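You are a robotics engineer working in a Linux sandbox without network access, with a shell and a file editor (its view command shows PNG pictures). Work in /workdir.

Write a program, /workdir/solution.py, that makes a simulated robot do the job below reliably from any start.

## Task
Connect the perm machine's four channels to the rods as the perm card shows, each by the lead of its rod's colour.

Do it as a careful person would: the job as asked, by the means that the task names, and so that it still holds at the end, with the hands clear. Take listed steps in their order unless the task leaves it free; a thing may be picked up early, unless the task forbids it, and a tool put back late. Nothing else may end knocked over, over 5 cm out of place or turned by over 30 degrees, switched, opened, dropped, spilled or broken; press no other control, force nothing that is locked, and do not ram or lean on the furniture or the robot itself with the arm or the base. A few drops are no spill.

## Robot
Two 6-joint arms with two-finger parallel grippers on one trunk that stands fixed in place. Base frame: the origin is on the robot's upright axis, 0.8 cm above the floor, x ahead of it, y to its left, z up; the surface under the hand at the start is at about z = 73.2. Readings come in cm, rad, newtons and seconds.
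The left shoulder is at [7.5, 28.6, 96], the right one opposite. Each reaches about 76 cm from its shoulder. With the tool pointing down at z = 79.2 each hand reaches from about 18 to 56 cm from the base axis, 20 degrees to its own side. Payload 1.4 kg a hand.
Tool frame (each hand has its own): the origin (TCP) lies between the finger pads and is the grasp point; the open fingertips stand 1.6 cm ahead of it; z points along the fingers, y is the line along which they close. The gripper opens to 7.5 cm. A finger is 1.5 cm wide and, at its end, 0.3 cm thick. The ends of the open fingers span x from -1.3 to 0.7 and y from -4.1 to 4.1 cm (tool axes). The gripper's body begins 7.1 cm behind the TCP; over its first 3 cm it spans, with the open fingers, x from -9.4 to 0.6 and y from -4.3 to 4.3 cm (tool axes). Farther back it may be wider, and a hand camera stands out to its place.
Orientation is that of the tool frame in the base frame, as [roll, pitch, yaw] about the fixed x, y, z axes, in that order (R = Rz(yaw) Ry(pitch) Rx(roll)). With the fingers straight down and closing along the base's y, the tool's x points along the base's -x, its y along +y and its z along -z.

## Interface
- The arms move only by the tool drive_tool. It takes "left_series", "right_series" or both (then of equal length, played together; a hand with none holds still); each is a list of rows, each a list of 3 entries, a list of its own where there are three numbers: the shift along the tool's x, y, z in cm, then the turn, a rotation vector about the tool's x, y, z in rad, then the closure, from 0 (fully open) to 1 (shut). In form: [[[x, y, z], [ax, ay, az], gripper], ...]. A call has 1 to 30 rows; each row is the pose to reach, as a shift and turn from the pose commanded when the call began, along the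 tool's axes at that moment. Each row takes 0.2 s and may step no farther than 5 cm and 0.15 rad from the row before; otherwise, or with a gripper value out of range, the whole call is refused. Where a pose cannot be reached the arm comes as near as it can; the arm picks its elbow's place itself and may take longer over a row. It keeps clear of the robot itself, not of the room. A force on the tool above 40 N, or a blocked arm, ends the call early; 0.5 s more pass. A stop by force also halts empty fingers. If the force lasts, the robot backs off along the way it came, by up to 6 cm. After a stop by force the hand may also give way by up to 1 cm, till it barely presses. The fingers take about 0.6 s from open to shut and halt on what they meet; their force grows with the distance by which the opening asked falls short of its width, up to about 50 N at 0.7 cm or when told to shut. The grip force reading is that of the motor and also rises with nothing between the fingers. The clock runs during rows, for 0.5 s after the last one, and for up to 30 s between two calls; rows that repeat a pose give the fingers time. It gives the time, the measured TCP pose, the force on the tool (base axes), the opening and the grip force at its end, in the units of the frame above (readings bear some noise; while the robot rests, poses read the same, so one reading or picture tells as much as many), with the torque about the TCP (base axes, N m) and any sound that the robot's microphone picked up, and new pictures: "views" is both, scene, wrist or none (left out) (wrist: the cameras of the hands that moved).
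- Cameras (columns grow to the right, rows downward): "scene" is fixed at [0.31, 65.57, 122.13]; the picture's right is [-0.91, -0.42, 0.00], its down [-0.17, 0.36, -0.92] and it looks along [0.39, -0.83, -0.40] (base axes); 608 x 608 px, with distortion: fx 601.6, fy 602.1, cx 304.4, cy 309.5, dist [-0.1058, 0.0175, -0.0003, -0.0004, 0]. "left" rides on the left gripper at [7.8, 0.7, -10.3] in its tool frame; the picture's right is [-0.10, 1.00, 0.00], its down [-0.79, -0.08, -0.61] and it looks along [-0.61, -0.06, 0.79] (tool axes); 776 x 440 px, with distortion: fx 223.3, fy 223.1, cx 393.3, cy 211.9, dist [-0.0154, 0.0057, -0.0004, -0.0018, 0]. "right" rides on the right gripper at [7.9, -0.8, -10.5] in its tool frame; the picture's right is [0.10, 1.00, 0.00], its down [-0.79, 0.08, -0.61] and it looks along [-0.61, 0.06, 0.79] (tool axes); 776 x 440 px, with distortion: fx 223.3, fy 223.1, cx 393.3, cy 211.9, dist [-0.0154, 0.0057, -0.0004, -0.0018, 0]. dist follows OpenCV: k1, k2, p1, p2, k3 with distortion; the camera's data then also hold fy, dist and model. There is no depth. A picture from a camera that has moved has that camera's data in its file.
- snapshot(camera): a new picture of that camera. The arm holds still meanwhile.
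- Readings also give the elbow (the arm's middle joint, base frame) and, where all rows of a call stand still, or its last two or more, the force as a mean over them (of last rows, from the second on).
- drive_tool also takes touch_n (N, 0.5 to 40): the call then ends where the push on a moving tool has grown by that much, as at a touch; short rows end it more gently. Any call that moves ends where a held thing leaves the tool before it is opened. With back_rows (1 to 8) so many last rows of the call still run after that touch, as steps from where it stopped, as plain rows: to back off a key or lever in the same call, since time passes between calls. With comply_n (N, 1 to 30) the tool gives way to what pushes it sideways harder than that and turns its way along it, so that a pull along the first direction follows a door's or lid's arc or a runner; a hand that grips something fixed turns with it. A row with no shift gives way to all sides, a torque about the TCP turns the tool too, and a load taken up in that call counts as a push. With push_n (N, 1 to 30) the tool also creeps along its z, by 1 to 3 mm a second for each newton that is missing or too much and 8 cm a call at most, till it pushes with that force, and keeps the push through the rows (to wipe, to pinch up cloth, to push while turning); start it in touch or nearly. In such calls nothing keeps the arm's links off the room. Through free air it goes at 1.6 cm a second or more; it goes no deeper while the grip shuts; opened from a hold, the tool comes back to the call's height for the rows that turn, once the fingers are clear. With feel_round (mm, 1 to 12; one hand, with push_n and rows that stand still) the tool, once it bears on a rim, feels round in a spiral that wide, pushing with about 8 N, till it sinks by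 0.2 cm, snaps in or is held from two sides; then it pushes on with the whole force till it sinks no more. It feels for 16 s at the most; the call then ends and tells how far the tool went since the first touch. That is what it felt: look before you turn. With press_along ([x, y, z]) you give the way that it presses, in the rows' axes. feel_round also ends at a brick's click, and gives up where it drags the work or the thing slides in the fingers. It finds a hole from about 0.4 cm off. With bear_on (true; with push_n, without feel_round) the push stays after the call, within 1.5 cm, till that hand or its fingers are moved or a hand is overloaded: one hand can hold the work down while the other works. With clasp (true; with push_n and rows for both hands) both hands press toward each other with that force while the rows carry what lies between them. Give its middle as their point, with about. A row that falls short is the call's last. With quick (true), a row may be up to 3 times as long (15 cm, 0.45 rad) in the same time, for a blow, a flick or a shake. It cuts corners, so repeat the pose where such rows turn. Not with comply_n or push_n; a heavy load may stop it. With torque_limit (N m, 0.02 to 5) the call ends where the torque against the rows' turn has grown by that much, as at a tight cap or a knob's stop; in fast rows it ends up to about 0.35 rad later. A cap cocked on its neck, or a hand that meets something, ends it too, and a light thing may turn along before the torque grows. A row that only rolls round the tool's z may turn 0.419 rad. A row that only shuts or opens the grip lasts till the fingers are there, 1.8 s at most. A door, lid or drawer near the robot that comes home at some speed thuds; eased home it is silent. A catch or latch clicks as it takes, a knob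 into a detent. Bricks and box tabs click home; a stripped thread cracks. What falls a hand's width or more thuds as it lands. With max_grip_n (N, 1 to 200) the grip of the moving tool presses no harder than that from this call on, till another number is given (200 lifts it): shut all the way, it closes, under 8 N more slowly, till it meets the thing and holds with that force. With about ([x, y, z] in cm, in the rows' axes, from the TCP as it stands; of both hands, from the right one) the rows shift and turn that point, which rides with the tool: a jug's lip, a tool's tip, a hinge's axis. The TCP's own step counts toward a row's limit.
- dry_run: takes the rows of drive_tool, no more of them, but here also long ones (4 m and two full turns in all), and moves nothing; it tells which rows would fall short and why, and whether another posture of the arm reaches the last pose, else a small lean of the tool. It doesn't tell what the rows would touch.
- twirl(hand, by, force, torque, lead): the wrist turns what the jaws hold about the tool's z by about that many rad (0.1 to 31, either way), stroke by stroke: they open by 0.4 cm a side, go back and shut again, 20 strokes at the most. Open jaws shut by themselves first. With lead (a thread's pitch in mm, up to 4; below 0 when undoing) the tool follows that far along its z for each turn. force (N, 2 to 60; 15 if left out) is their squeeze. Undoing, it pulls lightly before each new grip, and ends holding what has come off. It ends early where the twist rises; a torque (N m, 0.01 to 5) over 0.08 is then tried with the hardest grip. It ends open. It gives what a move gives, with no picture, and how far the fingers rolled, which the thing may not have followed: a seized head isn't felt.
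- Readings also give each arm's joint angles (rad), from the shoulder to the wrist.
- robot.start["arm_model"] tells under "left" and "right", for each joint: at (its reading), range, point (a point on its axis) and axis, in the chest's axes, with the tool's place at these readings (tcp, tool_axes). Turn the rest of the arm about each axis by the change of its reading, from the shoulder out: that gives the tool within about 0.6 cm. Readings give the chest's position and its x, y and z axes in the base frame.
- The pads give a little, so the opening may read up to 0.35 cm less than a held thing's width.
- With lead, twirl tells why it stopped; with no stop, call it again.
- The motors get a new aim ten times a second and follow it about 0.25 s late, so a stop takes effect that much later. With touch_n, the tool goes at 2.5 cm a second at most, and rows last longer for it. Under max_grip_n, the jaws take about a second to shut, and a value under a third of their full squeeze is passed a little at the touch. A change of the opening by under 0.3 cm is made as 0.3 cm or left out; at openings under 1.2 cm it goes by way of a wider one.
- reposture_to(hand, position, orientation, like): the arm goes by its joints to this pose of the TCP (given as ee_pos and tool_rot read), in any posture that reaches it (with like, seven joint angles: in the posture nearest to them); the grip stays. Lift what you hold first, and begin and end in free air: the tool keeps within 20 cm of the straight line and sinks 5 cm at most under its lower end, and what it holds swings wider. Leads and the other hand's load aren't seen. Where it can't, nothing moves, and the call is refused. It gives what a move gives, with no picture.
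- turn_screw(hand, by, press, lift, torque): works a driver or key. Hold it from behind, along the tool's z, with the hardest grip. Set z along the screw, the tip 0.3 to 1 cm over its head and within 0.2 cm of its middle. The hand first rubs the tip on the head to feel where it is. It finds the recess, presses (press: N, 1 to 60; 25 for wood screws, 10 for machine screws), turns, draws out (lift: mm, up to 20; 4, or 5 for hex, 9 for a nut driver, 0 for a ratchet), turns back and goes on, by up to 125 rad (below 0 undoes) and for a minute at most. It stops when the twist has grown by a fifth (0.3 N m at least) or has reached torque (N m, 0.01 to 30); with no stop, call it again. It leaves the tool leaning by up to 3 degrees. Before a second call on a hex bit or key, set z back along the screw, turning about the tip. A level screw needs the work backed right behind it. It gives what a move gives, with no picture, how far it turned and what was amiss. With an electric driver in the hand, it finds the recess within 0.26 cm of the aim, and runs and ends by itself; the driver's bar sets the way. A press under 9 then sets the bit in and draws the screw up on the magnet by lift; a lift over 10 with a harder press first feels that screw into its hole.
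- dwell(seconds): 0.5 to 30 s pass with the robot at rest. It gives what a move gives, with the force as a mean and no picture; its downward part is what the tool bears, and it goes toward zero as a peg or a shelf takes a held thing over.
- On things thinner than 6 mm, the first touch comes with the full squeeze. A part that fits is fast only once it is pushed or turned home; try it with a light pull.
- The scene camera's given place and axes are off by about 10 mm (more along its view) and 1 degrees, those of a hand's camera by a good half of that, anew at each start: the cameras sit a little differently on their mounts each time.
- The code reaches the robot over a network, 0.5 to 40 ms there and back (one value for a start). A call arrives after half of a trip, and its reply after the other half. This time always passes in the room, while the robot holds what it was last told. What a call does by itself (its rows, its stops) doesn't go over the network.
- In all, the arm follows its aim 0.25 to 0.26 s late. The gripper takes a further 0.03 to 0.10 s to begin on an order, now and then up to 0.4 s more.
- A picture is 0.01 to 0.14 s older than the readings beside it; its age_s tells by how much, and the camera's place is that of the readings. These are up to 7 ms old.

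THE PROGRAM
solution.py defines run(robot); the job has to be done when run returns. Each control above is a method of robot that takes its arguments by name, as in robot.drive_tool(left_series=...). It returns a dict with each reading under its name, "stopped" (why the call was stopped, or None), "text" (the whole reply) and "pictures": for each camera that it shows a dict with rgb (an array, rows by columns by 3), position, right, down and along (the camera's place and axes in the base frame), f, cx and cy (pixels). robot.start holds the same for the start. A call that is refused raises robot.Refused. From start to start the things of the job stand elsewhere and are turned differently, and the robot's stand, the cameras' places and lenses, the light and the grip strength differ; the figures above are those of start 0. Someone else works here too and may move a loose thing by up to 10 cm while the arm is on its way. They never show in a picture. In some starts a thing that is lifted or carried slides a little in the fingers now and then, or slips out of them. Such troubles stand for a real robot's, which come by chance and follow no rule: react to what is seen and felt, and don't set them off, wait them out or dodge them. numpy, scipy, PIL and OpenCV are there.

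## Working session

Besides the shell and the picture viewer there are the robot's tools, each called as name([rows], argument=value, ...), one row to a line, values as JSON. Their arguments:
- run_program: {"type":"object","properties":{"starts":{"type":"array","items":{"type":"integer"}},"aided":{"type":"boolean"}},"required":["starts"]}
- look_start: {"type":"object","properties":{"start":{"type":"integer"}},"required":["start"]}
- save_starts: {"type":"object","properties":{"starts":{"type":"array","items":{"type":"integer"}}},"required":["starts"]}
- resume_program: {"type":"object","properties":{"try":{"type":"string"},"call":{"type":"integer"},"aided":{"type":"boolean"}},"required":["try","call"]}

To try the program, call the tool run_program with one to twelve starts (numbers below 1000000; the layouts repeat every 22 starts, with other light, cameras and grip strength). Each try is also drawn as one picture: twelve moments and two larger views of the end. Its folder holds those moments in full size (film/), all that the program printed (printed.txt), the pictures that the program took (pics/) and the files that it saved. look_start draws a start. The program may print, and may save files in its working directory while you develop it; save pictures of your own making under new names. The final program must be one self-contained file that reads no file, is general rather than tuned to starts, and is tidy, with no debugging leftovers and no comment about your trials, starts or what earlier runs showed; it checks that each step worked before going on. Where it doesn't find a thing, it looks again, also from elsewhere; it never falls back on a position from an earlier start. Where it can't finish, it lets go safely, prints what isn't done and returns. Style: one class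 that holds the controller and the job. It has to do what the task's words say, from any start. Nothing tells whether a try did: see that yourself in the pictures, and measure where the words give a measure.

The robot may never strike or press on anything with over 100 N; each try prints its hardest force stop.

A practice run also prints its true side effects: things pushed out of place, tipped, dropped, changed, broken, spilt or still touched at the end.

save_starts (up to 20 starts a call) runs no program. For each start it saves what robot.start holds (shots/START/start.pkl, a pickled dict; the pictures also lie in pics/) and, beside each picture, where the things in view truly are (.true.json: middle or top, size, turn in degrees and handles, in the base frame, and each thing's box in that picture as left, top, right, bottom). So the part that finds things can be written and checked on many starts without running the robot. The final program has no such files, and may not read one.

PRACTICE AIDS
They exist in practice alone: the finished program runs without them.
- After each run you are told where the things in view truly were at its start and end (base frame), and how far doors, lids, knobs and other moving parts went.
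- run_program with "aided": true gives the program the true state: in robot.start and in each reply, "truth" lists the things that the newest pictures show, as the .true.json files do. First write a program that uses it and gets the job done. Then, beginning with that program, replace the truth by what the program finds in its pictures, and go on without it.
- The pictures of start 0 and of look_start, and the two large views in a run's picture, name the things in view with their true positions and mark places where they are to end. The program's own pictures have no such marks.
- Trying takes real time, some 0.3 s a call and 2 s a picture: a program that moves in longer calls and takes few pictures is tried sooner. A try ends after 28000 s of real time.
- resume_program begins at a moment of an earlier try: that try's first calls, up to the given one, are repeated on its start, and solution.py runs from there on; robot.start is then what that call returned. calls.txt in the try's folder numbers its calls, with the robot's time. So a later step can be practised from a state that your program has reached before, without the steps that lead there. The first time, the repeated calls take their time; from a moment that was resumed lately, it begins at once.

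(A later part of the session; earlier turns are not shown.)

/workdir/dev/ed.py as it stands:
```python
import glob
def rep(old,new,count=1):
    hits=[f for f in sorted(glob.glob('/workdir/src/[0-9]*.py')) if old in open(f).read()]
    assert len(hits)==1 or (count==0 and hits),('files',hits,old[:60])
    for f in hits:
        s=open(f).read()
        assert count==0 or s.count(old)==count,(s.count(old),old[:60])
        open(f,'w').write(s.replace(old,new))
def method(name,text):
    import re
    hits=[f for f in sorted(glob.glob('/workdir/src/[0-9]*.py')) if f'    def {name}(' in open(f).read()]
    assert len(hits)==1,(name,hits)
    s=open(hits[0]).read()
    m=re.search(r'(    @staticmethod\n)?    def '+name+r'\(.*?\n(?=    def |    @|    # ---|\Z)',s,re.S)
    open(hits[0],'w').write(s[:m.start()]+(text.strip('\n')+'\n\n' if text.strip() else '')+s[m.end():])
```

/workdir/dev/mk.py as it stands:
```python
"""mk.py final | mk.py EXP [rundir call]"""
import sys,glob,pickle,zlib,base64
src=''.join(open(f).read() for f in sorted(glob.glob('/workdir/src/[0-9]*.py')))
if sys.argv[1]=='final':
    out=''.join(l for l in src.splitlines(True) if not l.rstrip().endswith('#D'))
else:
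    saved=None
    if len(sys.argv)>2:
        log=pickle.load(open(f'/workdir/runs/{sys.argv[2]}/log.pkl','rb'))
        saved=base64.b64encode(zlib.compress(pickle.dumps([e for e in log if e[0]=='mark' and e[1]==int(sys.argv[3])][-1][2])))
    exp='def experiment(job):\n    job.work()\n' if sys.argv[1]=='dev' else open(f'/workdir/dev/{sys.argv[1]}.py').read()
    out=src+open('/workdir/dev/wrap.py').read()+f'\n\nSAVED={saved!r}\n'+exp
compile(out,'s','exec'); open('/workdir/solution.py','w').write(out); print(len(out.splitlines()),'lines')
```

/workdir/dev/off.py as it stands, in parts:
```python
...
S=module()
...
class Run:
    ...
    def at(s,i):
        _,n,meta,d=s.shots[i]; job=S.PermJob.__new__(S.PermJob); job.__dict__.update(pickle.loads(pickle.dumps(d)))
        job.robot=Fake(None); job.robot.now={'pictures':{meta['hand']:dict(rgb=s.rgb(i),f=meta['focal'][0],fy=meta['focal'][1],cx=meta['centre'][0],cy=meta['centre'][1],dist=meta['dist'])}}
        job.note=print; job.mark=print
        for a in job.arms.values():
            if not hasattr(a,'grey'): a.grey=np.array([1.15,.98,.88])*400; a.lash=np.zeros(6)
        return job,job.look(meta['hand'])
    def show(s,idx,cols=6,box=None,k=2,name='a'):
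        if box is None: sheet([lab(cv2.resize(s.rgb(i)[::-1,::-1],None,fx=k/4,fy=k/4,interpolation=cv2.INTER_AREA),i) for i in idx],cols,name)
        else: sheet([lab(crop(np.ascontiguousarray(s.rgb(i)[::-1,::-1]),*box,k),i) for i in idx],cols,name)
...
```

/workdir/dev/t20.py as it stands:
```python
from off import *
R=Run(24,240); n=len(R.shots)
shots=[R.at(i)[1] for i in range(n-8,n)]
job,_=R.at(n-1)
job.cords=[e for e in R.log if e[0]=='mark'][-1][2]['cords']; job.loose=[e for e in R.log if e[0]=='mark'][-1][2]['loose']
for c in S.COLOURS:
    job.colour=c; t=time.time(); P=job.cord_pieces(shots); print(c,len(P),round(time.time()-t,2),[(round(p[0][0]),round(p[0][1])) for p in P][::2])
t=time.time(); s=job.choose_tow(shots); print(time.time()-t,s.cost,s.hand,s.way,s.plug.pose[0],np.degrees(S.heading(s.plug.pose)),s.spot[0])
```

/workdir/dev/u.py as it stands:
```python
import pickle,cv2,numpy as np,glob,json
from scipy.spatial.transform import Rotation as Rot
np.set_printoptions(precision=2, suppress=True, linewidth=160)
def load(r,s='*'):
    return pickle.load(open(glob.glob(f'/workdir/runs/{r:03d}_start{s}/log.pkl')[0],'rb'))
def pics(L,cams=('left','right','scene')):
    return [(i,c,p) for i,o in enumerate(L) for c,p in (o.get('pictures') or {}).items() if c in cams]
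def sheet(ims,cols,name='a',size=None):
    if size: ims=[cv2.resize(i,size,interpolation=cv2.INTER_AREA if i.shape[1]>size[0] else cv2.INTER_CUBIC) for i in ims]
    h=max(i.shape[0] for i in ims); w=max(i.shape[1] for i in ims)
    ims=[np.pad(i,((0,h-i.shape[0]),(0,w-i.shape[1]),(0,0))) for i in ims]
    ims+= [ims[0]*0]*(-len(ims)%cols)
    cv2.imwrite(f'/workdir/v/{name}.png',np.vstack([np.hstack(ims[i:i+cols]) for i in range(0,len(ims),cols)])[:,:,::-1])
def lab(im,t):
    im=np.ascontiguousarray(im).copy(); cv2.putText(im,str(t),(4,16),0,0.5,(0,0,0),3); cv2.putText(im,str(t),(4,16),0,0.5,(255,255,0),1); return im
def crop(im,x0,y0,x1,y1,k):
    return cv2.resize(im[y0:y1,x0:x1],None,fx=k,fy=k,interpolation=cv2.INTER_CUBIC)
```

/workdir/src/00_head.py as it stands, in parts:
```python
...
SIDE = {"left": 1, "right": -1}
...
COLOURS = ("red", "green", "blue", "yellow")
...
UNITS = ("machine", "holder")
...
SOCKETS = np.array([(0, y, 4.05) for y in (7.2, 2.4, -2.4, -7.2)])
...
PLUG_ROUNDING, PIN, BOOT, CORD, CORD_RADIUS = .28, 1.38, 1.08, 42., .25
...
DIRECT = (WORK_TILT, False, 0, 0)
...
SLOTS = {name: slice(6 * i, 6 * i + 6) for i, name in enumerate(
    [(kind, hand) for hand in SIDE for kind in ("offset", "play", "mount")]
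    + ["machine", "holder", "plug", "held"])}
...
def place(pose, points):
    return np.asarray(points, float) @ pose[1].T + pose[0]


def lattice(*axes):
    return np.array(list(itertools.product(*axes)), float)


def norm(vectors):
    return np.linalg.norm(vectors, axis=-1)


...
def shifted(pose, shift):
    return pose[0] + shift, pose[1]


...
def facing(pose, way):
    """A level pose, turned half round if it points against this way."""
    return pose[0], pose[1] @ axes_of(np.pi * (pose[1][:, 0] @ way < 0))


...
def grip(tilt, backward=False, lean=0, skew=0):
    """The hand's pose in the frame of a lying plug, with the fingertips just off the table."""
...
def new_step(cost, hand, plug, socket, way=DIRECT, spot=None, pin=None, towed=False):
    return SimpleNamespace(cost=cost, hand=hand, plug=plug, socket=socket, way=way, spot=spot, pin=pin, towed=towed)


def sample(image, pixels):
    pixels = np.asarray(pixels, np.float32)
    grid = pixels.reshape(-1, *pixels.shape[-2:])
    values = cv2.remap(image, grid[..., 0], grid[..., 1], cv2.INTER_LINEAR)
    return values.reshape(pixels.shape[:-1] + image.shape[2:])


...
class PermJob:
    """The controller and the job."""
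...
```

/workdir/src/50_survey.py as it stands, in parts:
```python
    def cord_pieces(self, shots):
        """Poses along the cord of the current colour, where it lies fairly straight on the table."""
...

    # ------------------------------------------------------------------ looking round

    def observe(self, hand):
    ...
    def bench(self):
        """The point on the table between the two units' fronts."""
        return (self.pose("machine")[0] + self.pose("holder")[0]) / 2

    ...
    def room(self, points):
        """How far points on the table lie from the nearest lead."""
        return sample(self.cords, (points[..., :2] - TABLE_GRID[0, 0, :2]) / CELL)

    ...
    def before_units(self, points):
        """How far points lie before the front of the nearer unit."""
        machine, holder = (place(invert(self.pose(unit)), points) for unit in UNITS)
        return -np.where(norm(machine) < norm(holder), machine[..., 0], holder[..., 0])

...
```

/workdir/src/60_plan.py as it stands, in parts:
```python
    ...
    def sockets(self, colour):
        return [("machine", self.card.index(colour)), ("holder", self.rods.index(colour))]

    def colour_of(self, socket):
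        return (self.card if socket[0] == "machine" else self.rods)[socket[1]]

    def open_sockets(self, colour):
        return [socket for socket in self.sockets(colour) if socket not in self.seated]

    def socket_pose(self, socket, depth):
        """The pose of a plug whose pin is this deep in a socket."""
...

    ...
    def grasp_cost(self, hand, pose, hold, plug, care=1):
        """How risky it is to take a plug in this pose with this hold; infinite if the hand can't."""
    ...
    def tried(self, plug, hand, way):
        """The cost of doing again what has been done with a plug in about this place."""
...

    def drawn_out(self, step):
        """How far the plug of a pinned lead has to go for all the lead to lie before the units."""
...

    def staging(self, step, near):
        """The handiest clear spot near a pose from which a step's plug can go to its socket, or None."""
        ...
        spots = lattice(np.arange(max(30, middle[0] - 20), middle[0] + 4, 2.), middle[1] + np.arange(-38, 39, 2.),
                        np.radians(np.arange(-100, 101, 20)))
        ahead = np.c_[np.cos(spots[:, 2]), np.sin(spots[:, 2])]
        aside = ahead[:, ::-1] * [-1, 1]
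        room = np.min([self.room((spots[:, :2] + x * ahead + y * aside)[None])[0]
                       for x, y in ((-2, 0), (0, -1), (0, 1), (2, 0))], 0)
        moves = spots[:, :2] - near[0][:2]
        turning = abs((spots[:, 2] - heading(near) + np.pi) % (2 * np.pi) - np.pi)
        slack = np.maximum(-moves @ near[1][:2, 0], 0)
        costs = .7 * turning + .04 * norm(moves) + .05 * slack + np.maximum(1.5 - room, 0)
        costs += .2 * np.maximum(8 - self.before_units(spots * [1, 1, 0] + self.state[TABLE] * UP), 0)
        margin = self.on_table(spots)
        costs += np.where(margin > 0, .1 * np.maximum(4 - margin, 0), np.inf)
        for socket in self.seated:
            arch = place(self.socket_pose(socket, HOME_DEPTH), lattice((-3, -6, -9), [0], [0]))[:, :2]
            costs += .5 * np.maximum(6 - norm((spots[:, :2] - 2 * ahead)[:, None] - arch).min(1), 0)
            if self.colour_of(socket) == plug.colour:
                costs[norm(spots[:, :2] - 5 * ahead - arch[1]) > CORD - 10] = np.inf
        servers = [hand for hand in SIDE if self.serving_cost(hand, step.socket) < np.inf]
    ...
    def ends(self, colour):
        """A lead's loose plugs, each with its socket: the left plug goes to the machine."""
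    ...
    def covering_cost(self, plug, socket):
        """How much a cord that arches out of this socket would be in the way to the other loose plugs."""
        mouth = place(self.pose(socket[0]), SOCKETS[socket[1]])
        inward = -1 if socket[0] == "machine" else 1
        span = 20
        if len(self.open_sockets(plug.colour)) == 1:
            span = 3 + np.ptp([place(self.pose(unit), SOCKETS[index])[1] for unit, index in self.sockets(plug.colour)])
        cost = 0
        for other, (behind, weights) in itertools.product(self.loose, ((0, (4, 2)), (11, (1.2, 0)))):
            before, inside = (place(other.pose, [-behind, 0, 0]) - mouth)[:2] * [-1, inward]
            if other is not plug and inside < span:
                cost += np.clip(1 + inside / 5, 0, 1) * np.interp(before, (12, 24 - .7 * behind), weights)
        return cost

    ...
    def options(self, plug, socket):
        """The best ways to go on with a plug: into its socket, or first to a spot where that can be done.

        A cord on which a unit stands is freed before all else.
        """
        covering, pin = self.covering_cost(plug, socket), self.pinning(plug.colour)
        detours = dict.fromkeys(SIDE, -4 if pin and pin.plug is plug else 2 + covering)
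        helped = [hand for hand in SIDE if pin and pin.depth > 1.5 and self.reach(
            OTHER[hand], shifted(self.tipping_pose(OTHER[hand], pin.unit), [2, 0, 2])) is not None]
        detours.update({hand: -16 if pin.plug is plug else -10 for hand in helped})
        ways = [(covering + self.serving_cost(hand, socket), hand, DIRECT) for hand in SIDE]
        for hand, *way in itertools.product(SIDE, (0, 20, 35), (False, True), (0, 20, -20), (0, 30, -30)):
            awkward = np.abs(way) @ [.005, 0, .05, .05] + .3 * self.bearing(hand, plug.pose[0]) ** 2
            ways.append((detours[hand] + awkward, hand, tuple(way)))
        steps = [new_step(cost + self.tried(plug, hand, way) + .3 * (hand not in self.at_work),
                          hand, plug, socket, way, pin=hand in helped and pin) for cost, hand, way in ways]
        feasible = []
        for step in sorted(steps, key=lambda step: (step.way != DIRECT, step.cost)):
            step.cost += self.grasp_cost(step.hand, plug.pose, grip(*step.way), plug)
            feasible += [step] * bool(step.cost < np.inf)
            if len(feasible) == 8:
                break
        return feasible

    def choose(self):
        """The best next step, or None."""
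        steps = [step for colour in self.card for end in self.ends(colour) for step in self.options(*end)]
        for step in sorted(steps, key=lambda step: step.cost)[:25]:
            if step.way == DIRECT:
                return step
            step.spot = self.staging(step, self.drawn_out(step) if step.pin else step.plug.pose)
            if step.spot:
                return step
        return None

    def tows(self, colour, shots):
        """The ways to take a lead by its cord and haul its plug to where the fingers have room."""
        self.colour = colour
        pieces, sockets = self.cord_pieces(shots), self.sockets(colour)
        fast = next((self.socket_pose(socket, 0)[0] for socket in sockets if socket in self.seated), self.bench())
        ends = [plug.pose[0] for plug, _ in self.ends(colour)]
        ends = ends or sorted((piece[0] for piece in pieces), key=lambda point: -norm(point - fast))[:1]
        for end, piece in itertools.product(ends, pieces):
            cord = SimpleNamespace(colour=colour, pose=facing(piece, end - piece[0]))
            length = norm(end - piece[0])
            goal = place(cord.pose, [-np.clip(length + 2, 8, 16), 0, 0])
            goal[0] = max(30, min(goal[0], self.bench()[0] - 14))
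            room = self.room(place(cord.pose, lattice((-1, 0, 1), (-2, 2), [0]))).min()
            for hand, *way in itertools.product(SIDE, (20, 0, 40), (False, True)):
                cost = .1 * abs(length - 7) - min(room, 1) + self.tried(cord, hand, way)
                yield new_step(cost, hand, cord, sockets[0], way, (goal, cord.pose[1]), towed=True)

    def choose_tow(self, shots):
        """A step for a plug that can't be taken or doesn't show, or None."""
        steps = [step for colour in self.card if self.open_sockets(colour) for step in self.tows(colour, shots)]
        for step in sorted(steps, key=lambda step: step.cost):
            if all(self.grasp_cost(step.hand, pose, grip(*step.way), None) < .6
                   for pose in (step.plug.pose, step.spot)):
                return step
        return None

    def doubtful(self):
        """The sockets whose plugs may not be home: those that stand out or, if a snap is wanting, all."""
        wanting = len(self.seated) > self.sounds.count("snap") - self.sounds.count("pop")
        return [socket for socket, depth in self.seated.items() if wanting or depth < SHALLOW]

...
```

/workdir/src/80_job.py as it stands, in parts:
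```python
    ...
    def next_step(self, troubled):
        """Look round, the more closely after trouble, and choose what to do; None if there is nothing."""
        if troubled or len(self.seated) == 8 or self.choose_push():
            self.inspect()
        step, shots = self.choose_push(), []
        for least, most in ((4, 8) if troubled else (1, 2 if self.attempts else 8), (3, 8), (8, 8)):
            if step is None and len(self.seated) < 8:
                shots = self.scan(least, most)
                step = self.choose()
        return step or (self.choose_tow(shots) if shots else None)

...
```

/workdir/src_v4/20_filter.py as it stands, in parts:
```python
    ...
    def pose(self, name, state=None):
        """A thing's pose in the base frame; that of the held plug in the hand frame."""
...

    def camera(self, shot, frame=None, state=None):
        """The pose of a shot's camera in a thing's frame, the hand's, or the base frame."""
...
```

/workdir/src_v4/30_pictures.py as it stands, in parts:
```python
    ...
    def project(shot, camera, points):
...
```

```bash
cd /workdir/dev; python - <<'E'
from ed import *
rep('''    # ------------------------------------------------------------------ looking round
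''','''    def crowding(self, shots, pose):
        """The share of the shots that agree on another lead where the fingers would come down on a piece of cord."""
        sweep = place(pose, lattice(np.arange(-2, 2.1, .4), np.arange(-2, 2.1, .4), np.arange(-.4, 4, .4)))
        pixels = [self.project(shot, self.camera(shot), sweep) for shot in shots]
        return max(np.mean([sample(shot.masks[colour], at) for shot, at in zip(shots, pixels)], 0).max()
                   for colour in COLOURS if colour != self.colour)

    # ------------------------------------------------------------------ looking round
''')
rep('''            room = self.room(place(cord.pose, lattice((-1, 0, 1), (-2, 2), [0]))).min()
            for hand, *way in itertools.product(SIDE, (20, 0, 40), (False, True)):
                cost = .1 * abs(length - 7) - min(room, 1) + self.tried(cord, hand, way)
                yield new_step(cost, hand, cord, sockets[0], way, (goal, cord.pose[1]), towed=True)
''','''            cost = .1 * abs(length - 7) + 3 * self.crowding(shots, piece)
            for hand, *way in itertools.product(SIDE, (20, 0, 40), (False, True)):
                yield new_step(cost + self.tried(cord, hand, way), hand, cord, sockets[0], way, (goal, cord.pose[1]),
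                               towed=True)
''')
E
cat >> t20.py <<'E'
job.colour='green'
print([(round(p[0][1]),round(float(job.crowding(shots,p)),2)) for p in job.cord_pieces(shots)])
E
python t20.py | tail -2; python mk.py dev 024_start240 297
```

```text
0.46627211570739746 1.89962764424144 right [40, False] [38.99 -7.3  73.55] 58.52753561563354 [ 31.89 -18.89  73.55]
[(-19, 0.71), (-18, 0.75), (-18, 0.75), (-17, 0.75), (-16, 0.75), (-15, 0.75), (-15, 0.88), (-14, 0.88), (-13, 0.88), (-13, 0.88), (-12, 0.88), (-12, 0.97), (-11, 1.0), (-10, 1.0), (-10, 1.0), (-9, 1.0), (-8, 1.0), (-8, 0.97), (-7, 0.48), (-7, 0.84), (-6, 0.92), (-6, 0.85), (-5, 0.97), (-4, 1.0), (-4, 0.9), (-3, 1.0), (-3, 0.93), (-2, 0.96), (-2, 1.0), (-1, 1.0), (0, 1.0), (0, 1.0), (1, 1.0), (1, 1.0), (2, 1.0), (2, 1.0)]
1819 lines
```

resume_program(try="024_start240", call=297)

```text
start 240: the program ran to its end; ended at 1061 s after 242 calls; force stops 0; side effects: none; picture: runs/025_start240/film.png
truly, at the start (base frame, cm): red lead middle [31.1, -22.0, 74.0]; red plug middle [27.7, 1.0, 74.4], turned -172.0 degrees; red plug middle [34.3, -45.1, 74.4], turned -172.0 degrees; blue lead middle [38.2, -0.9, 74.1]; blue plug middle [40.5, 22.2, 74.4], turned 171.0 degrees; blue plug middle [34.0, -23.6, 74.4], turned 163.0 degrees; yellow lead middle [37.9, -15.4, 74.1]; yellow plug middle [36.0, 7.7, 74.4], turned 179.0 degrees; yellow plug middle [37.2, -38.3, 74.4], turned 168.0 degrees; green lead middle [44.5, -16.6, 74.0]; green plug middle [40.7, 6.4, 74.4], turned -172.0 degrees; green plug middle [48.1, -39.6, 74.4], turned -171.0 degrees; perm machine middle [51.9, 1.6, 79.6], turned -93.0 degrees; perm rod holder middle [53.8, -22.7, 77.1], turned -86.0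 degrees
truly, at the end (base frame, cm): red lead middle [34.2, -16.9, 75.8]; red plug middle [45.8, -9.6, 77.9], turned 108.0 degrees; red plug middle [47.1, -20.5, 77.9], turned -87.0 degrees; blue lead middle [35.3, -13.6, 75.7]; blue plug middle [41.3, 4.1, 77.9], turned 108.0 degrees; blue plug middle [47.3, -25.3, 77.9], turned -87.0 degrees; yellow lead middle [35.4, -18.1, 75.8]; yellow plug middle [44.3, -5.0, 77.9], turned 108.0 degrees; yellow plug middle [47.6, -30.1, 77.9], turned -87.0 degrees; green lead middle [34.7, -13.1, 76.4]; green plug middle [42.8, -0.5, 77.9], turned 107.0 degrees; green plug middle [46.8, -15.7, 77.9], turned -86.0 degrees
The green lead: the plug isn't where it was.
The green lead: the plug isn't where it was.
The green lead: the plug lies badly in the fingers.
Done: the four channels are connected to the rods as the card shows.
seated 8 steps 16 ssssssss [1.25 1.22 1.3  1.27 1.32 1.25 1.3  1.3 ]
```

```bash
cd /workdir/dev; grep -vE "depth|MARK|pursue|\] held|press" ../runs/025_start240/notes.txt | cut -c1-190 | head -120
```

```text
[c327 p13 626s] scan 1 g(43.4,3.4,67) ['machine', 'holder']
[c333 p16 636s] scan 3 g(43.4,3.4,67) ['machine', 'holder']
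[c350 p24 673s] scan 8 g(43.4,3.4,68) ['machine']
[c350 p24 673s] STEP ('green', 'right', [40, False]) ('machine', 1) 1.61 [38.93 -7.54 73.58] (array([ 31.64, -19.31,  73.58]), 58)
[c350 p24 673s] NOTE tow
[c353 p25 686s] cord [-0.11  0.32 -0.  ]
[c355 p26 689s] cord [-0.1  -0.16 -0.  ]
[c356 p26 691s] settle [-0.31  0.16  0.22]
[c358 p27 693s] cord width 0.18 
[c362 p28 701s] towed 0.16 [5.2, 10.0, 2.4] 
[c368 p30 712s] scan 2  ['machine', 'holder']
[c374 p33 722s] scan 3 g(39.7,-3.3,59) ['machine', 'holder']
[c391 p41 760s] scan 8 g(39.6,-3.7,57) ['machine']
[c391 p41 760s] STEP ('green', 'right', [20, False]) ('machine', 1) 2.89 [ 35.18 -12.45  73.59] (array([ 31.52, -23.67,  73.59]), 72)
[c391 p41 760s] NOTE tow
[c394 p42 772s] cord [-0.68 -0.21  0.  ]
[c396 p43 775s] cord [0.09 0.14 0.  ]
[c397 p43 777s] settle [-0.17  0.15  0.27]
[c399 p44 779s] cord width 0.29 
[c403 p45 786s] towed 0.29 [0.4, 10.1, 2.7] 
[c409 p47 799s] scan 2 g(36.0,-9.7,61) ['holder']
[c409 p47 799s] STEP ('green', 'right', (45, False, 0, 0)) ('machine', 1) 1.08 [35.98 -9.72 73.57] None
[c411 p48 804s] TROUBLE the plug isn't where it was
[c431 p56 858s] NOTE raised green [35.88 -9.69 73.56] [58.93  0.    0.  ] 0.85 3
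[c431 p56 858s] scan 4 g(35.9,-9.7,59) ['machine', 'holder']
[c431 p56 858s] STEP ('green', 'right', (45, False, 0, 0)) ('machine', 1) 2.31 [35.88 -9.69 73.56] None
[c433 p57 864s] TROUBLE the plug isn't where it was
[c447 p63 889s] scan 4 g(36.0,-9.7,61) ['machine', 'holder']
[c447 p63 889s] STEP ('green', 'right', (20, False, 0, 0)) ('machine', 1) 3.01 [35.96 -9.71 73.54] (array([30.  , -7.13, 73.58]), 80)
[c449 p64 895s] hover [-0.09  0.06 -0.01] -2.53
[c449 p64 895s] finger place 0.43 -0.40
[c451 p65 898s] plug 47 0.91 0.69 [35.85 -9.69  0.7   1.01 -0.02  0.04]
[c452 p65 900s] settle [ 0.42 -0.19  0.17]
[c454 p65 904s] settle [ 0.16 -0.02 -0.02]
[c455 p65 906s] width 1.33 50.60
[c457 p66 908s] HELD again 65 0.63 9.92 [-0.14  0.04 -1.73  0.01  0.52  0.  ] 1.33
[c463 p67 923s] scan 1 g(31.3,-5.9,87) ['machine', 'holder']
[c463 p67 923s] STEP ('green', 'right', (45, False, 0, 0)) ('machine', 1) 0.63 [31.27 -5.89 73.56] None
[c465 p68 930s] hover [-0.11  0.05  0.08] 1.10
[c465 p68 930s] finger place 0.00 0
[c467 p69 932s] plug 27 0.96 1.53 [31.14 -5.97  0.84  1.54 -0.02 -0.04]
[c468 p69 934s] settle [-0.16  0.23 -0.11]
[c469 p69 936s] width 1.31 51.10
[c473 p71 944s] line up [-3.95 -0.03  2.21]
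[c475 p72 946s] line up [-1.99  0.06 -0.14]
[c477 p73 948s] line up [-0.55  0.26  0.23]
[c479 p74 950s] line up [-1.89  0.03 -0.04]
[c479 p74 950s] TROUBLE the plug lies badly in the fingers
[c495 p80 984s] scan 4 g(34.4,8.7,63) ['machine', 'holder']
[c495 p80 984s] STEP ('green', 'right', (45, False, 0, 0)) ('machine', 1) 0.77 [34.38  8.66 73.59] None
[c497 p81 990s] hover [-0.04 -0.08  0.08] 0.05
[c497 p81 990s] finger place 0.00 0
[c499 p82 993s] plug 32 1.00 1.10 [34.32  8.54  0.82  1.11 -0.02 -0.02]
[c500 p82 995s] settle [ 0.1  -0.03  0.19]
[c502 p82 999s] settle [ 0.02  0.   -0.12]
[c503 p82 1001s] width 1.31 51.40
[c507 p84 1009s] line up [-3.52  0.34  2.6 ]
[c509 p85 1011s] line up [-1.99 -0.05 -0.09]
[c511 p86 1013s] line up [-0.74 -0.05 -0.17]
[c513 p87 1015s] line up [-1.9   0.07 -0.06]
[c515 p88 1017s] line up [-0.39  0.22  0.23]
[c517 p89 1020s] line up [-1.84 -0.03 -0.12]
[c519 p90 1022s] line up [-0.5   0.05  0.11]
[c522 p91 1027s] gauge [0.37 0.04 0.07] unit [44.24 -1.04  0.05] [19.98  0.75  0.44] F [-1.8, 0.8, -0.7]
[c525 p92 1033s] gauge [0.93 0.04 0.08] unit [44.24 -1.2  -0.02] [19.7   0.98  0.42] F [-5.1, 0.1, -1.6]
[c527 p93 1036s] gauge [1.2  0.03 0.08] unit [44.13 -1.32 -0.18] [19.56  1.3   0.31] F [-8.1, -1.8, -4.5]
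[c528 p93 1040s] SOUND {'heard': 'snap'}
[c529 p94 1040s] gauge [1.37 0.04 0.08] unit [44.1  -1.38 -0.19] [19.43  1.42  0.29] F [-11.9, -2.9, -5.2]
```

```bash
cd /workdir/dev; python - <<'E'
from off import *
R=Run(25,240)
R.show([27,28,30,44,45,48,57,74,87],3,k=2.6)
for i in (13,28,45,48,66,71,74): print(i,R.at(i)[0].state[S.SLOTS['machine']].round(2))
E
grep -E "unit \[" ../runs/024_start240/notes.txt | awk '{print $1,$9,$10,$11,$12,$13,$14}' | tr '\n' ';' | cut -c1-2500; grep -E "\] held" ../runs/025_start240/notes.txt | head -8
```

```text
13 [45.6   2.99  0.06  0.    0.01  0.  ]
28 [45.61  2.98  0.06  0.    0.01  0.  ]
45 [45.61  2.97  0.06  0.    0.02  0.  ]
48 [45.61  2.97  0.06  0.    0.02  0.  ]
66 [44.27 -0.96  0.06  0.35  0.01  0.01]
71 [44.28 -0.96  0.06  0.35  0.01  0.01]
74 [44.28 -0.96  0.06  0.35  0.01  0.01]
[c62 [ 48.24 -21.56 -0.03] [5.89 0.97;[c65 [ 48.16 -21.6 -0.12] [ 5.92;[c67 [ 48.24 -21.84 -0.26] [7.16 0.55;[c69 unit [ 48.56 -21.57 -0.01] [;[c71 unit [ 48.56 -21.46 -0.21] [;[c100 [ 48.66 -21.32 -0.09] [4.87 0.7;[c103 [ 48.6 -21.37 -0.17] [5.03 1.16;[c105 [ 48.47 -21.41 -0.26] [ 4.97;[c107 [ 48.44 -21.41 -0.22] [ 5.17;[c132 [45.43 3.34 0.08] [-1.94 0.74 0.04];[c135 [45.34 3.19 -0.09] [-2.08 0.96 -0.16];[c137 [45.35 3.14 -0.1 ] [-2.21 1.05;[c139 [45.24 3.1 -0.18] [-2.19 1.25 -0.3;[c141 [45.42 2.78 -0.21] [-0.52 1.43 -0.21];[c165 [ 48.51 -21.46 -0.14] [4.98 1.21;[c168 [ 48.48 -21.51 -0.14] [ 4.88;[c170 [ 48.41 -21.52 -0.23] [ 4.77;[c172 [ 48.37 -21.57 -0.24] [ 4.63;[c174 [ 48.29 -21.57 -0.32] [ 4.62;[c176 unit [ 48.21 -21.65 -0.35] [;[c205 [45.65 2.96 0.08] [-0.01 0.74 0.14];[c208 [45.61 2.88 0. ] [-0.17 0.86;[c210 [45.55 2.77 -0.1 ] [-0.29 1.06;[c248 [45.69 2.92 0.01] [-0.19 1.07 0.12];[c251 [45.63 2.91 0.01] [-0.18 1.19 -0.;[c253 [45.58 2.71 -0.13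] [-0.44 1.45 -0.19];[c285 unit [ 48.39 -21.33 -0.07] [5.5;[c288 ] unit [ 48.4 -21.5 -0.13];[c290 unit [ 48.3 -21.49 -0.19] [;[c292 unit [ 48.25 -21.55 -0.23] [;
[c457 p66 908s] held 69 0.52 2.24 [-0.15  0.06 -1.73  0.    0.37  0.  ] 1.33
[c471 p70 938s] held 32 0.78 1.05 [ 0.2   0.05 -1.63 -0.    0.76 -0.  ] 1.31
[c473 p71 944s] held 32 0.94 0.28 [ 0.22  0.04 -1.61  0.    0.74 -0.  ] 1.31
[c475 p72 946s] held 40 0.70 0.14 [ 0.23  0.04 -1.6   0.    0.73 -0.  ] 1.31
[c477 p73 948s] held 39 0.77 2.17 [ 0.28  0.04 -1.54  0.    0.68 -0.  ] 1.31
[c479 p74 950s] held 39 1.00 3.32 [ 0.34  0.04 -1.47  0.    0.62 -0.  ] 1.31
[c505 p83 1003s] held 32 0.84 0.62 [ 0.15  0.03 -1.54 -0.    0.76  0.  ] 1.31
[c507 p84 1009s] held 32 1.00 0.11 [ 0.17  0.03 -1.52 -0.    0.75  0.  ] 1.31
```

View /workdir/v/a.png

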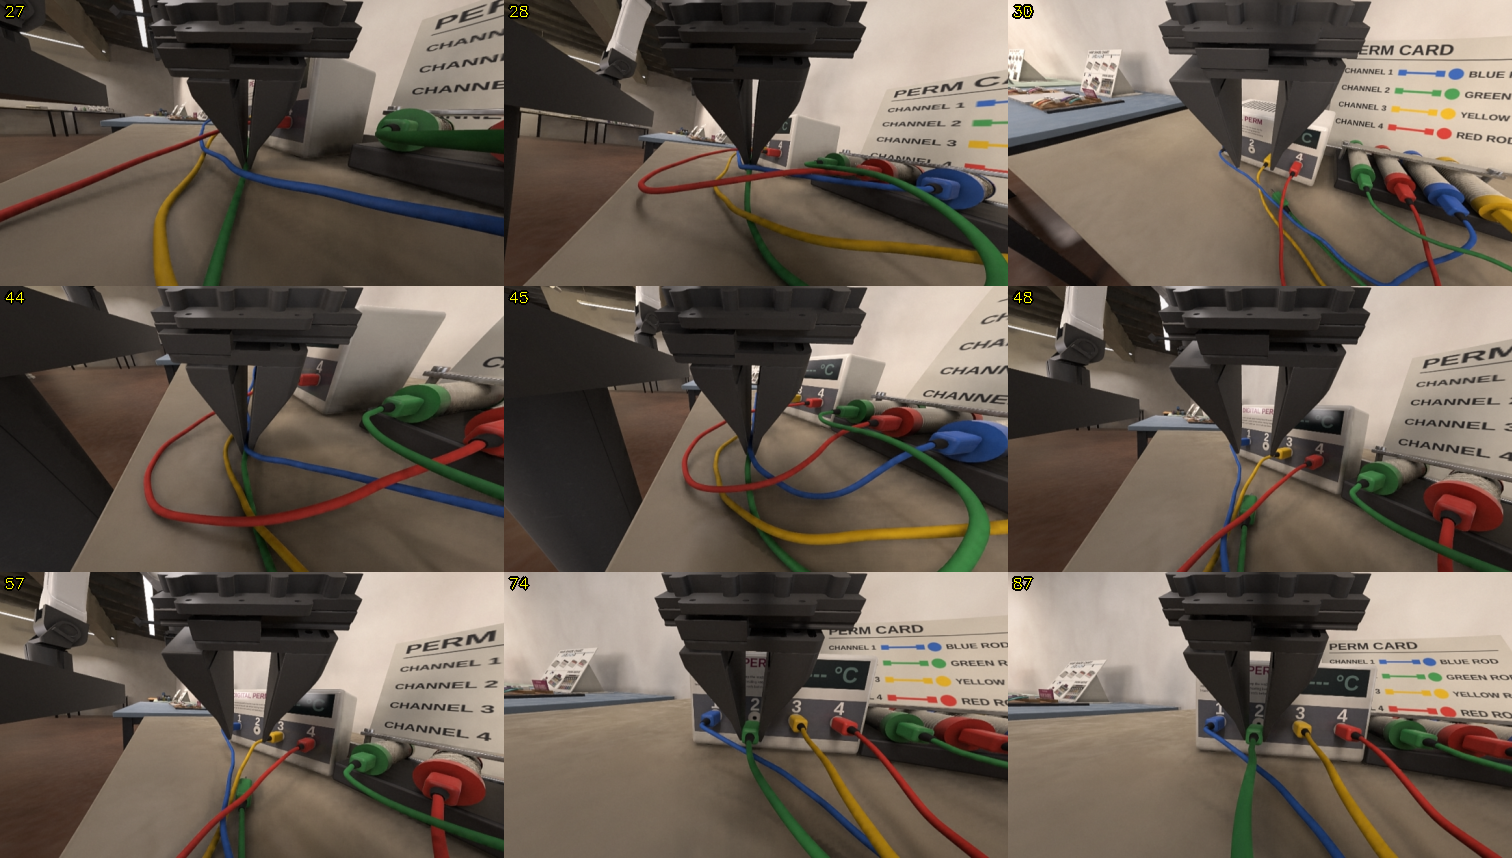

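```bash
cd /workdir/dev; cat > t21.py <<'E'
from off import *
import sys
def jobs(R):
    for e in R.log:
        if e[0]=='shot':
            d=e[3]
            yield e
def at_steps(R):
    n=0
    for e in R.log:
        if e[0]=='shot' and len(e[3]['attempts'])>n:
            n=len(e[3]['attempts']); d=pickle.loads(pickle.dumps(e[3]))
            nxt=[m for m in R.log if m[0]=='mark' and m[1]>=e[1]]
            if not nxt: continue
            job=S.PermJob.__new__(S.PermJob); job.__dict__.update(d); job.cords=nxt[0][2]['cords']; job.note=job.mark=lambda *a:None
            for a in job.arms.values(): a.limits[1,2]=S.ELBOW_FOLD
            was=job.attempts.pop()[0]
            yield job,was
if __name__=='__main__':
  R=Run(int(sys.argv[1]),sys.argv[2])
  for job,was in at_steps(R):
    o=[]
    for c in job.card:
        for p,s in job.ends(c):
            op=job.options(p,s); b=min(op,key=lambda s:s.cost,default=None)
            o.append(f"{c[0]}{s[0][0]}{s[1]}[{job.before_units(p.pose[0]):.0f}]"+(f"{b.hand[0].upper()}{'' if b.way==S.DIRECT else '~'}{b.cost:.1f}" if b else 'NONE'))
    s=job.choose()
    print(was.plug.colour[0],was.socket[0][0],'| now',s and (s.plug.colour[0]+s.socket[0][0],s.spot and s.spot[0][:2].round()),'|',' '.join(o))
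E
python t21.py 24 240
```

```text
b h | now ('bh', array([ 42., -35.])) | bm0[7]R14.9 bh2[14]R~3.2 gm1[5]L~10.1 gh0[1]R~8.4 ym2[10]R5.7 yh3[12]R6.1 rm3[18]R7.6 rh1[15]R5.1
b h | now ('bh', None) | bm0[7]R14.3 bh2[13]R1.2 gm1[5]L~10.0 gh0[1]R~8.4 ym2[10]R4.7 yh3[12]R4.8 rm3[18]R3.1 rh1[15]R2.9
y h | now ('yh', None) | bm0[7]R15.5 gm1[5]L~10.0 gh0[1]R~8.2 ym2[10]R5.0 yh3[12]R1.4 rm3[18]R2.4 rh1[15]R2.5
r m | now ('rm', None) | bm0[7]R14.3 gm1[5]L~10.0 gh0[1]R~8.2 ym2[9]R6.2 rm3[18]R2.4 rh1[15]R2.5
r h | now ('rh', None) | bm0[7]R11.4 gm1[5]L~6.5 gh0[2]R~5.7 ym2[10]R3.8 rh1[15]R2.5
y m | now ('ym', None) | bm0[7]R11.4 gm1[5]L~6.5 gh0[1]R~5.7 ym2[10]R3.8
g h | now ('gh', array([ 42., -47.])) | bm0[7]R6.1 gm1[5]L~4.1 gh0[1]R~3.9
b m | now ('bm', None) | bm0[7]R6.1 gm1[4]NONE gh0[9]R6.2
g h | now ('gh', None) | gm1[4]NONE gh0[9]R5.5
```

```bash
cd /workdir/dev; for s in 54 77 100 124 147 170 193 216 240 242; do python t21.py 24 $s > /tmp/old_$s.txt & done; wait
python - <<'E'
from ed import *
method('tows','''
    def strains(self, start, goal):
        """Whether fingers that sweep over the table from start to goal could pull a connected lead taut."""
        for colour in COLOURS:
            boots = np.array([self.socket_pose(socket, -2)[0] for socket in self.sockets(colour)])
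            if not self.open_sockets(colour) and norm(boots - start).sum() < CORD < norm(boots - goal).sum():
                return True
        return False

    def tows(self, socket, end, shots):
        """The best way, if any, to haul a plug at `end`, or one that doesn't show, into the open by its cord."""
        self.colour = self.colour_of(socket)
        pieces, steps = self.cord_pieces(shots), []
        if end is None:
            fast = [self.socket_pose(other, 0)[0] for other in self.sockets(self.colour) if other != socket]
            end = max((piece[0] for piece in pieces), key=lambda point: norm(point - fast[0]), default=None)
        for piece in pieces:
            origin, axes = facing(piece, end - piece[0])
            cord, length = SimpleNamespace(colour=self.colour, pose=(origin, axes)), norm(end - origin)
            haul = -np.clip(length + 3, 9, 16) * axes[:, 0]
            haul[0] = max(30, min(origin[0] + haul[0], self.bench()[0] - 14)) - origin[0]
            risk = 3 + .1 * abs(length - 7) + 3 * self.crowding(shots, piece)
            for part, hand, *way in itertools.product((1, .8, .6), SIDE, (20, 0, 40), (False, True)):
                if not self.strains(origin, origin + part * haul):
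                    steps.append(new_step(risk - part + self.tried(cord, hand, way), hand, cord, socket, way,
                                          shifted(cord.pose, part * haul), towed=True))
        for step in sorted(steps, key=lambda step: step.cost)[:400]:
            if all(self.grasp_cost(step.hand, pose, grip(*step.way), None) < .6
                   for pose in (step.plug.pose, step.spot)):
                return [step]
        return []
''')
method('choose_tow','')
s=open('/workdir/src/60_plan.py').read()
a=s.index('    def choose(self):'); b=s.index('    def strains('); c=s.index('    def doubtful(')
s=s[:a]+s[b:c]+'''    def choose(self, shots):
        """The best next step; None if there is none, or if it takes more shots to tell."""
        steps = []
        for plug, socket in (end for colour in self.card for end in self.ends(colour)):
            options = self.options(plug, socket)
            if not options and len(shots) < 3:
                return None
            steps += options or self.tows(socket, plug.pose[0], shots)
        for step in sorted(steps, key=lambda step: step.cost)[:25]:
            if step.way == DIRECT or step.towed:
                return step
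            step.spot = self.staging(step, self.drawn_out(step) if step.pin else step.plug.pose)
            if step.spot:
                return step
        return None

'''+s[c:]
open('/workdir/src/60_plan.py','w').write(s)
rep('''                step = self.choose()
        return step or (self.choose_tow(shots) if shots else None)''','''                step = self.choose(shots)
        lost = [socket for colour in self.card if not self.ends(colour) for socket in self.open_sockets(colour)]
        return step or next((tow for socket in lost for tow in self.tows(socket, None, shots)), None)''')
rep('''        for other, (behind, weights) in itertools.product(self.loose, ((0, (4, 2)), (11, (1.2, 0)))):''',
    '''        for other, (behind, weights) in itertools.product(self.loose, ((0, (8, 4, 4, 2)), (11, (3.5, 1.2, 1.2, 0)))):''')
rep('''np.interp(before, (12, 24 - .7 * behind), weights)''','''np.interp(before, (4, 8, 12, 24 - .7 * behind), weights)''')
rep('''        A cord on which a unit stands is freed before all else.
''','''        A cord on which a unit stands is freed before all else; a plug close under the sockets is moved early.
''')
rep('''        detours = dict.fromkeys(SIDE, -4 if pin and pin.plug is plug else 2 + covering)
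''','''        under = min(norm(place(self.pose(unit), SOCKETS)[:, :2] - plug.pose[0][:2]).min() for unit in UNITS)
        detour = -4 if pin and pin.plug is plug else np.interp(under, (6, 8), (.5, 2 + covering))
        detours = dict.fromkeys(SIDE, detour)
''')
rep('''        slack = np.maximum(-moves @ near[1][:2, 0], 0)
        costs = .7 * turning + .04 * norm(moves) + .05 * slack + np.maximum(1.5 - room, 0)
''','''        along = moves @ near[1][:2, 0]
        costs = .7 * turning + .04 * norm(moves) + .05 * np.maximum(-along, 0) + np.maximum(1.5 - room, 0)
        if len(self.open_sockets(plug.colour)) == 2 and any(unit != step.socket[0] for unit, _ in self.seated):
            costs += .15 * np.maximum(along - 2, 0)  # the other plug would be drawn under seated ones
''')
E
sed -i 's/job.choose()/job.choose([None]*0)/' t21.py
for s in 54 77 100 124 147 170 193 216 240 242; do python t21.py 24 $s > /tmp/new_$s.txt & done; wait
cat /tmp/new_240.txt; for s in 54 77 100 124 147 170 193 216 242; do echo == $s; diff <(cut -d'|' -f1,2 /tmp/old_$s.txt) <(cut -d'|' -f1,2 /tmp/new_$s.txt) | grep '^>' | tr '\n' ' '; echo; grep -c NONE /tmp/new_$s.txt; done
```

```text
b h | now ('gm', array([32.,  7.])) | bm0[7]R19.8 bh2[14]R~4.1 gm1[5]L~1.5 gh0[1]R~9.8 ym2[10]R8.0 yh3[12]R8.4 rm3[18]R9.7 rh1[15]R6.2
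b h | now ('gm', array([32.,  7.])) | bm0[7]R19.1 bh2[13]R2.1 gm1[5]L~1.5 gh0[1]R~9.9 ym2[10]R7.0 yh3[12]R7.1 rm3[18]R5.1 rh1[15]R4.1
y h | now ('gm', array([32.,  7.])) | bm0[7]R21.5 gm1[5]L~1.5 gh0[1]R~9.3 ym2[10]R7.3 yh3[12]R3.7 rm3[18]R4.4 rh1[15]R3.3
r m | now ('gm', array([32.,  7.])) | bm0[7]R19.2 gm1[5]L~1.5 gh0[1]R~9.2 ym2[9]R10.8 rm3[18]R4.5 rh1[15]R3.3
r h | now ('gm', array([34.,  5.])) | bm0[7]R16.2 gm1[5]L~1.4 gh0[2]R~6.8 ym2[10]R8.4 rh1[15]R3.4
y m | now ('gm', array([32.,  7.])) | bm0[7]R16.2 gm1[5]L~1.4 gh0[1]R~6.8 ym2[10]R8.4
g h | now ('gm', array([34.,  9.])) | bm0[7]R10.9 gm1[5]L~1.4 gh0[1]R~5.0
b m | now None | bm0[7]R12.1 gm1[4]NONE gh0[9]R8.3
g h | now None | gm1[4]NONE gh0[9]R7.5
== 54
> y m | now ('bh', array([ 41., -29.]))  > r h | now ('bh', array([ 42., -31.]))  > r m | now ('bh', array([ 40., -29.]))  > b m | now ('bh', array([ 40., -29.]))  
0
== 77
> r h | now ('gh', array([46., -9.]))  > b m | now None  > g m | now None  > g m | now None  > g m | now None  > g m | now ('gh', None)  
4
== 100
> g m | now ('gh', array([ 38., -41.]))  > y m | now ('gh', array([ 34., -17.]))  
0
== 124

0
== 147
> b m | now ('gh', array([ 40., -42.]))  > g m | now ('gh', array([ 40., -19.]))  > g h | now ('gh', array([ 42., -29.]))  
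0
== 170
> y m | now ('gh', array([ 36., -37.]))  > r m | now ('gh', array([ 38., -37.]))  > b m | now ('gh', array([ 38., -37.]))  
0
== 193
> b h | now ('gh', array([ 44., -39.]))  > y m | now ('gh', array([ 44., -45.]))  > r m | now ('gh', array([ 46., -33.]))  > r h | now ('gh', array([ 46., -33.]))  
0
== 216
> r h | now ('gm', array([38., 28.]))  > b h | now ('gm', array([38., 27.]))  > g h | now ('gm', array([38., 27.]))  > b m | now ('gm', array([40., 33.]))  
0
== 242
> y m | now ('gh', array([ 40., -38.]))  > r h | now ('gh', array([ 42., -34.]))  
0
```

```bash
cd /workdir/dev; python mk.py dev
```

```text
1834 lines
```

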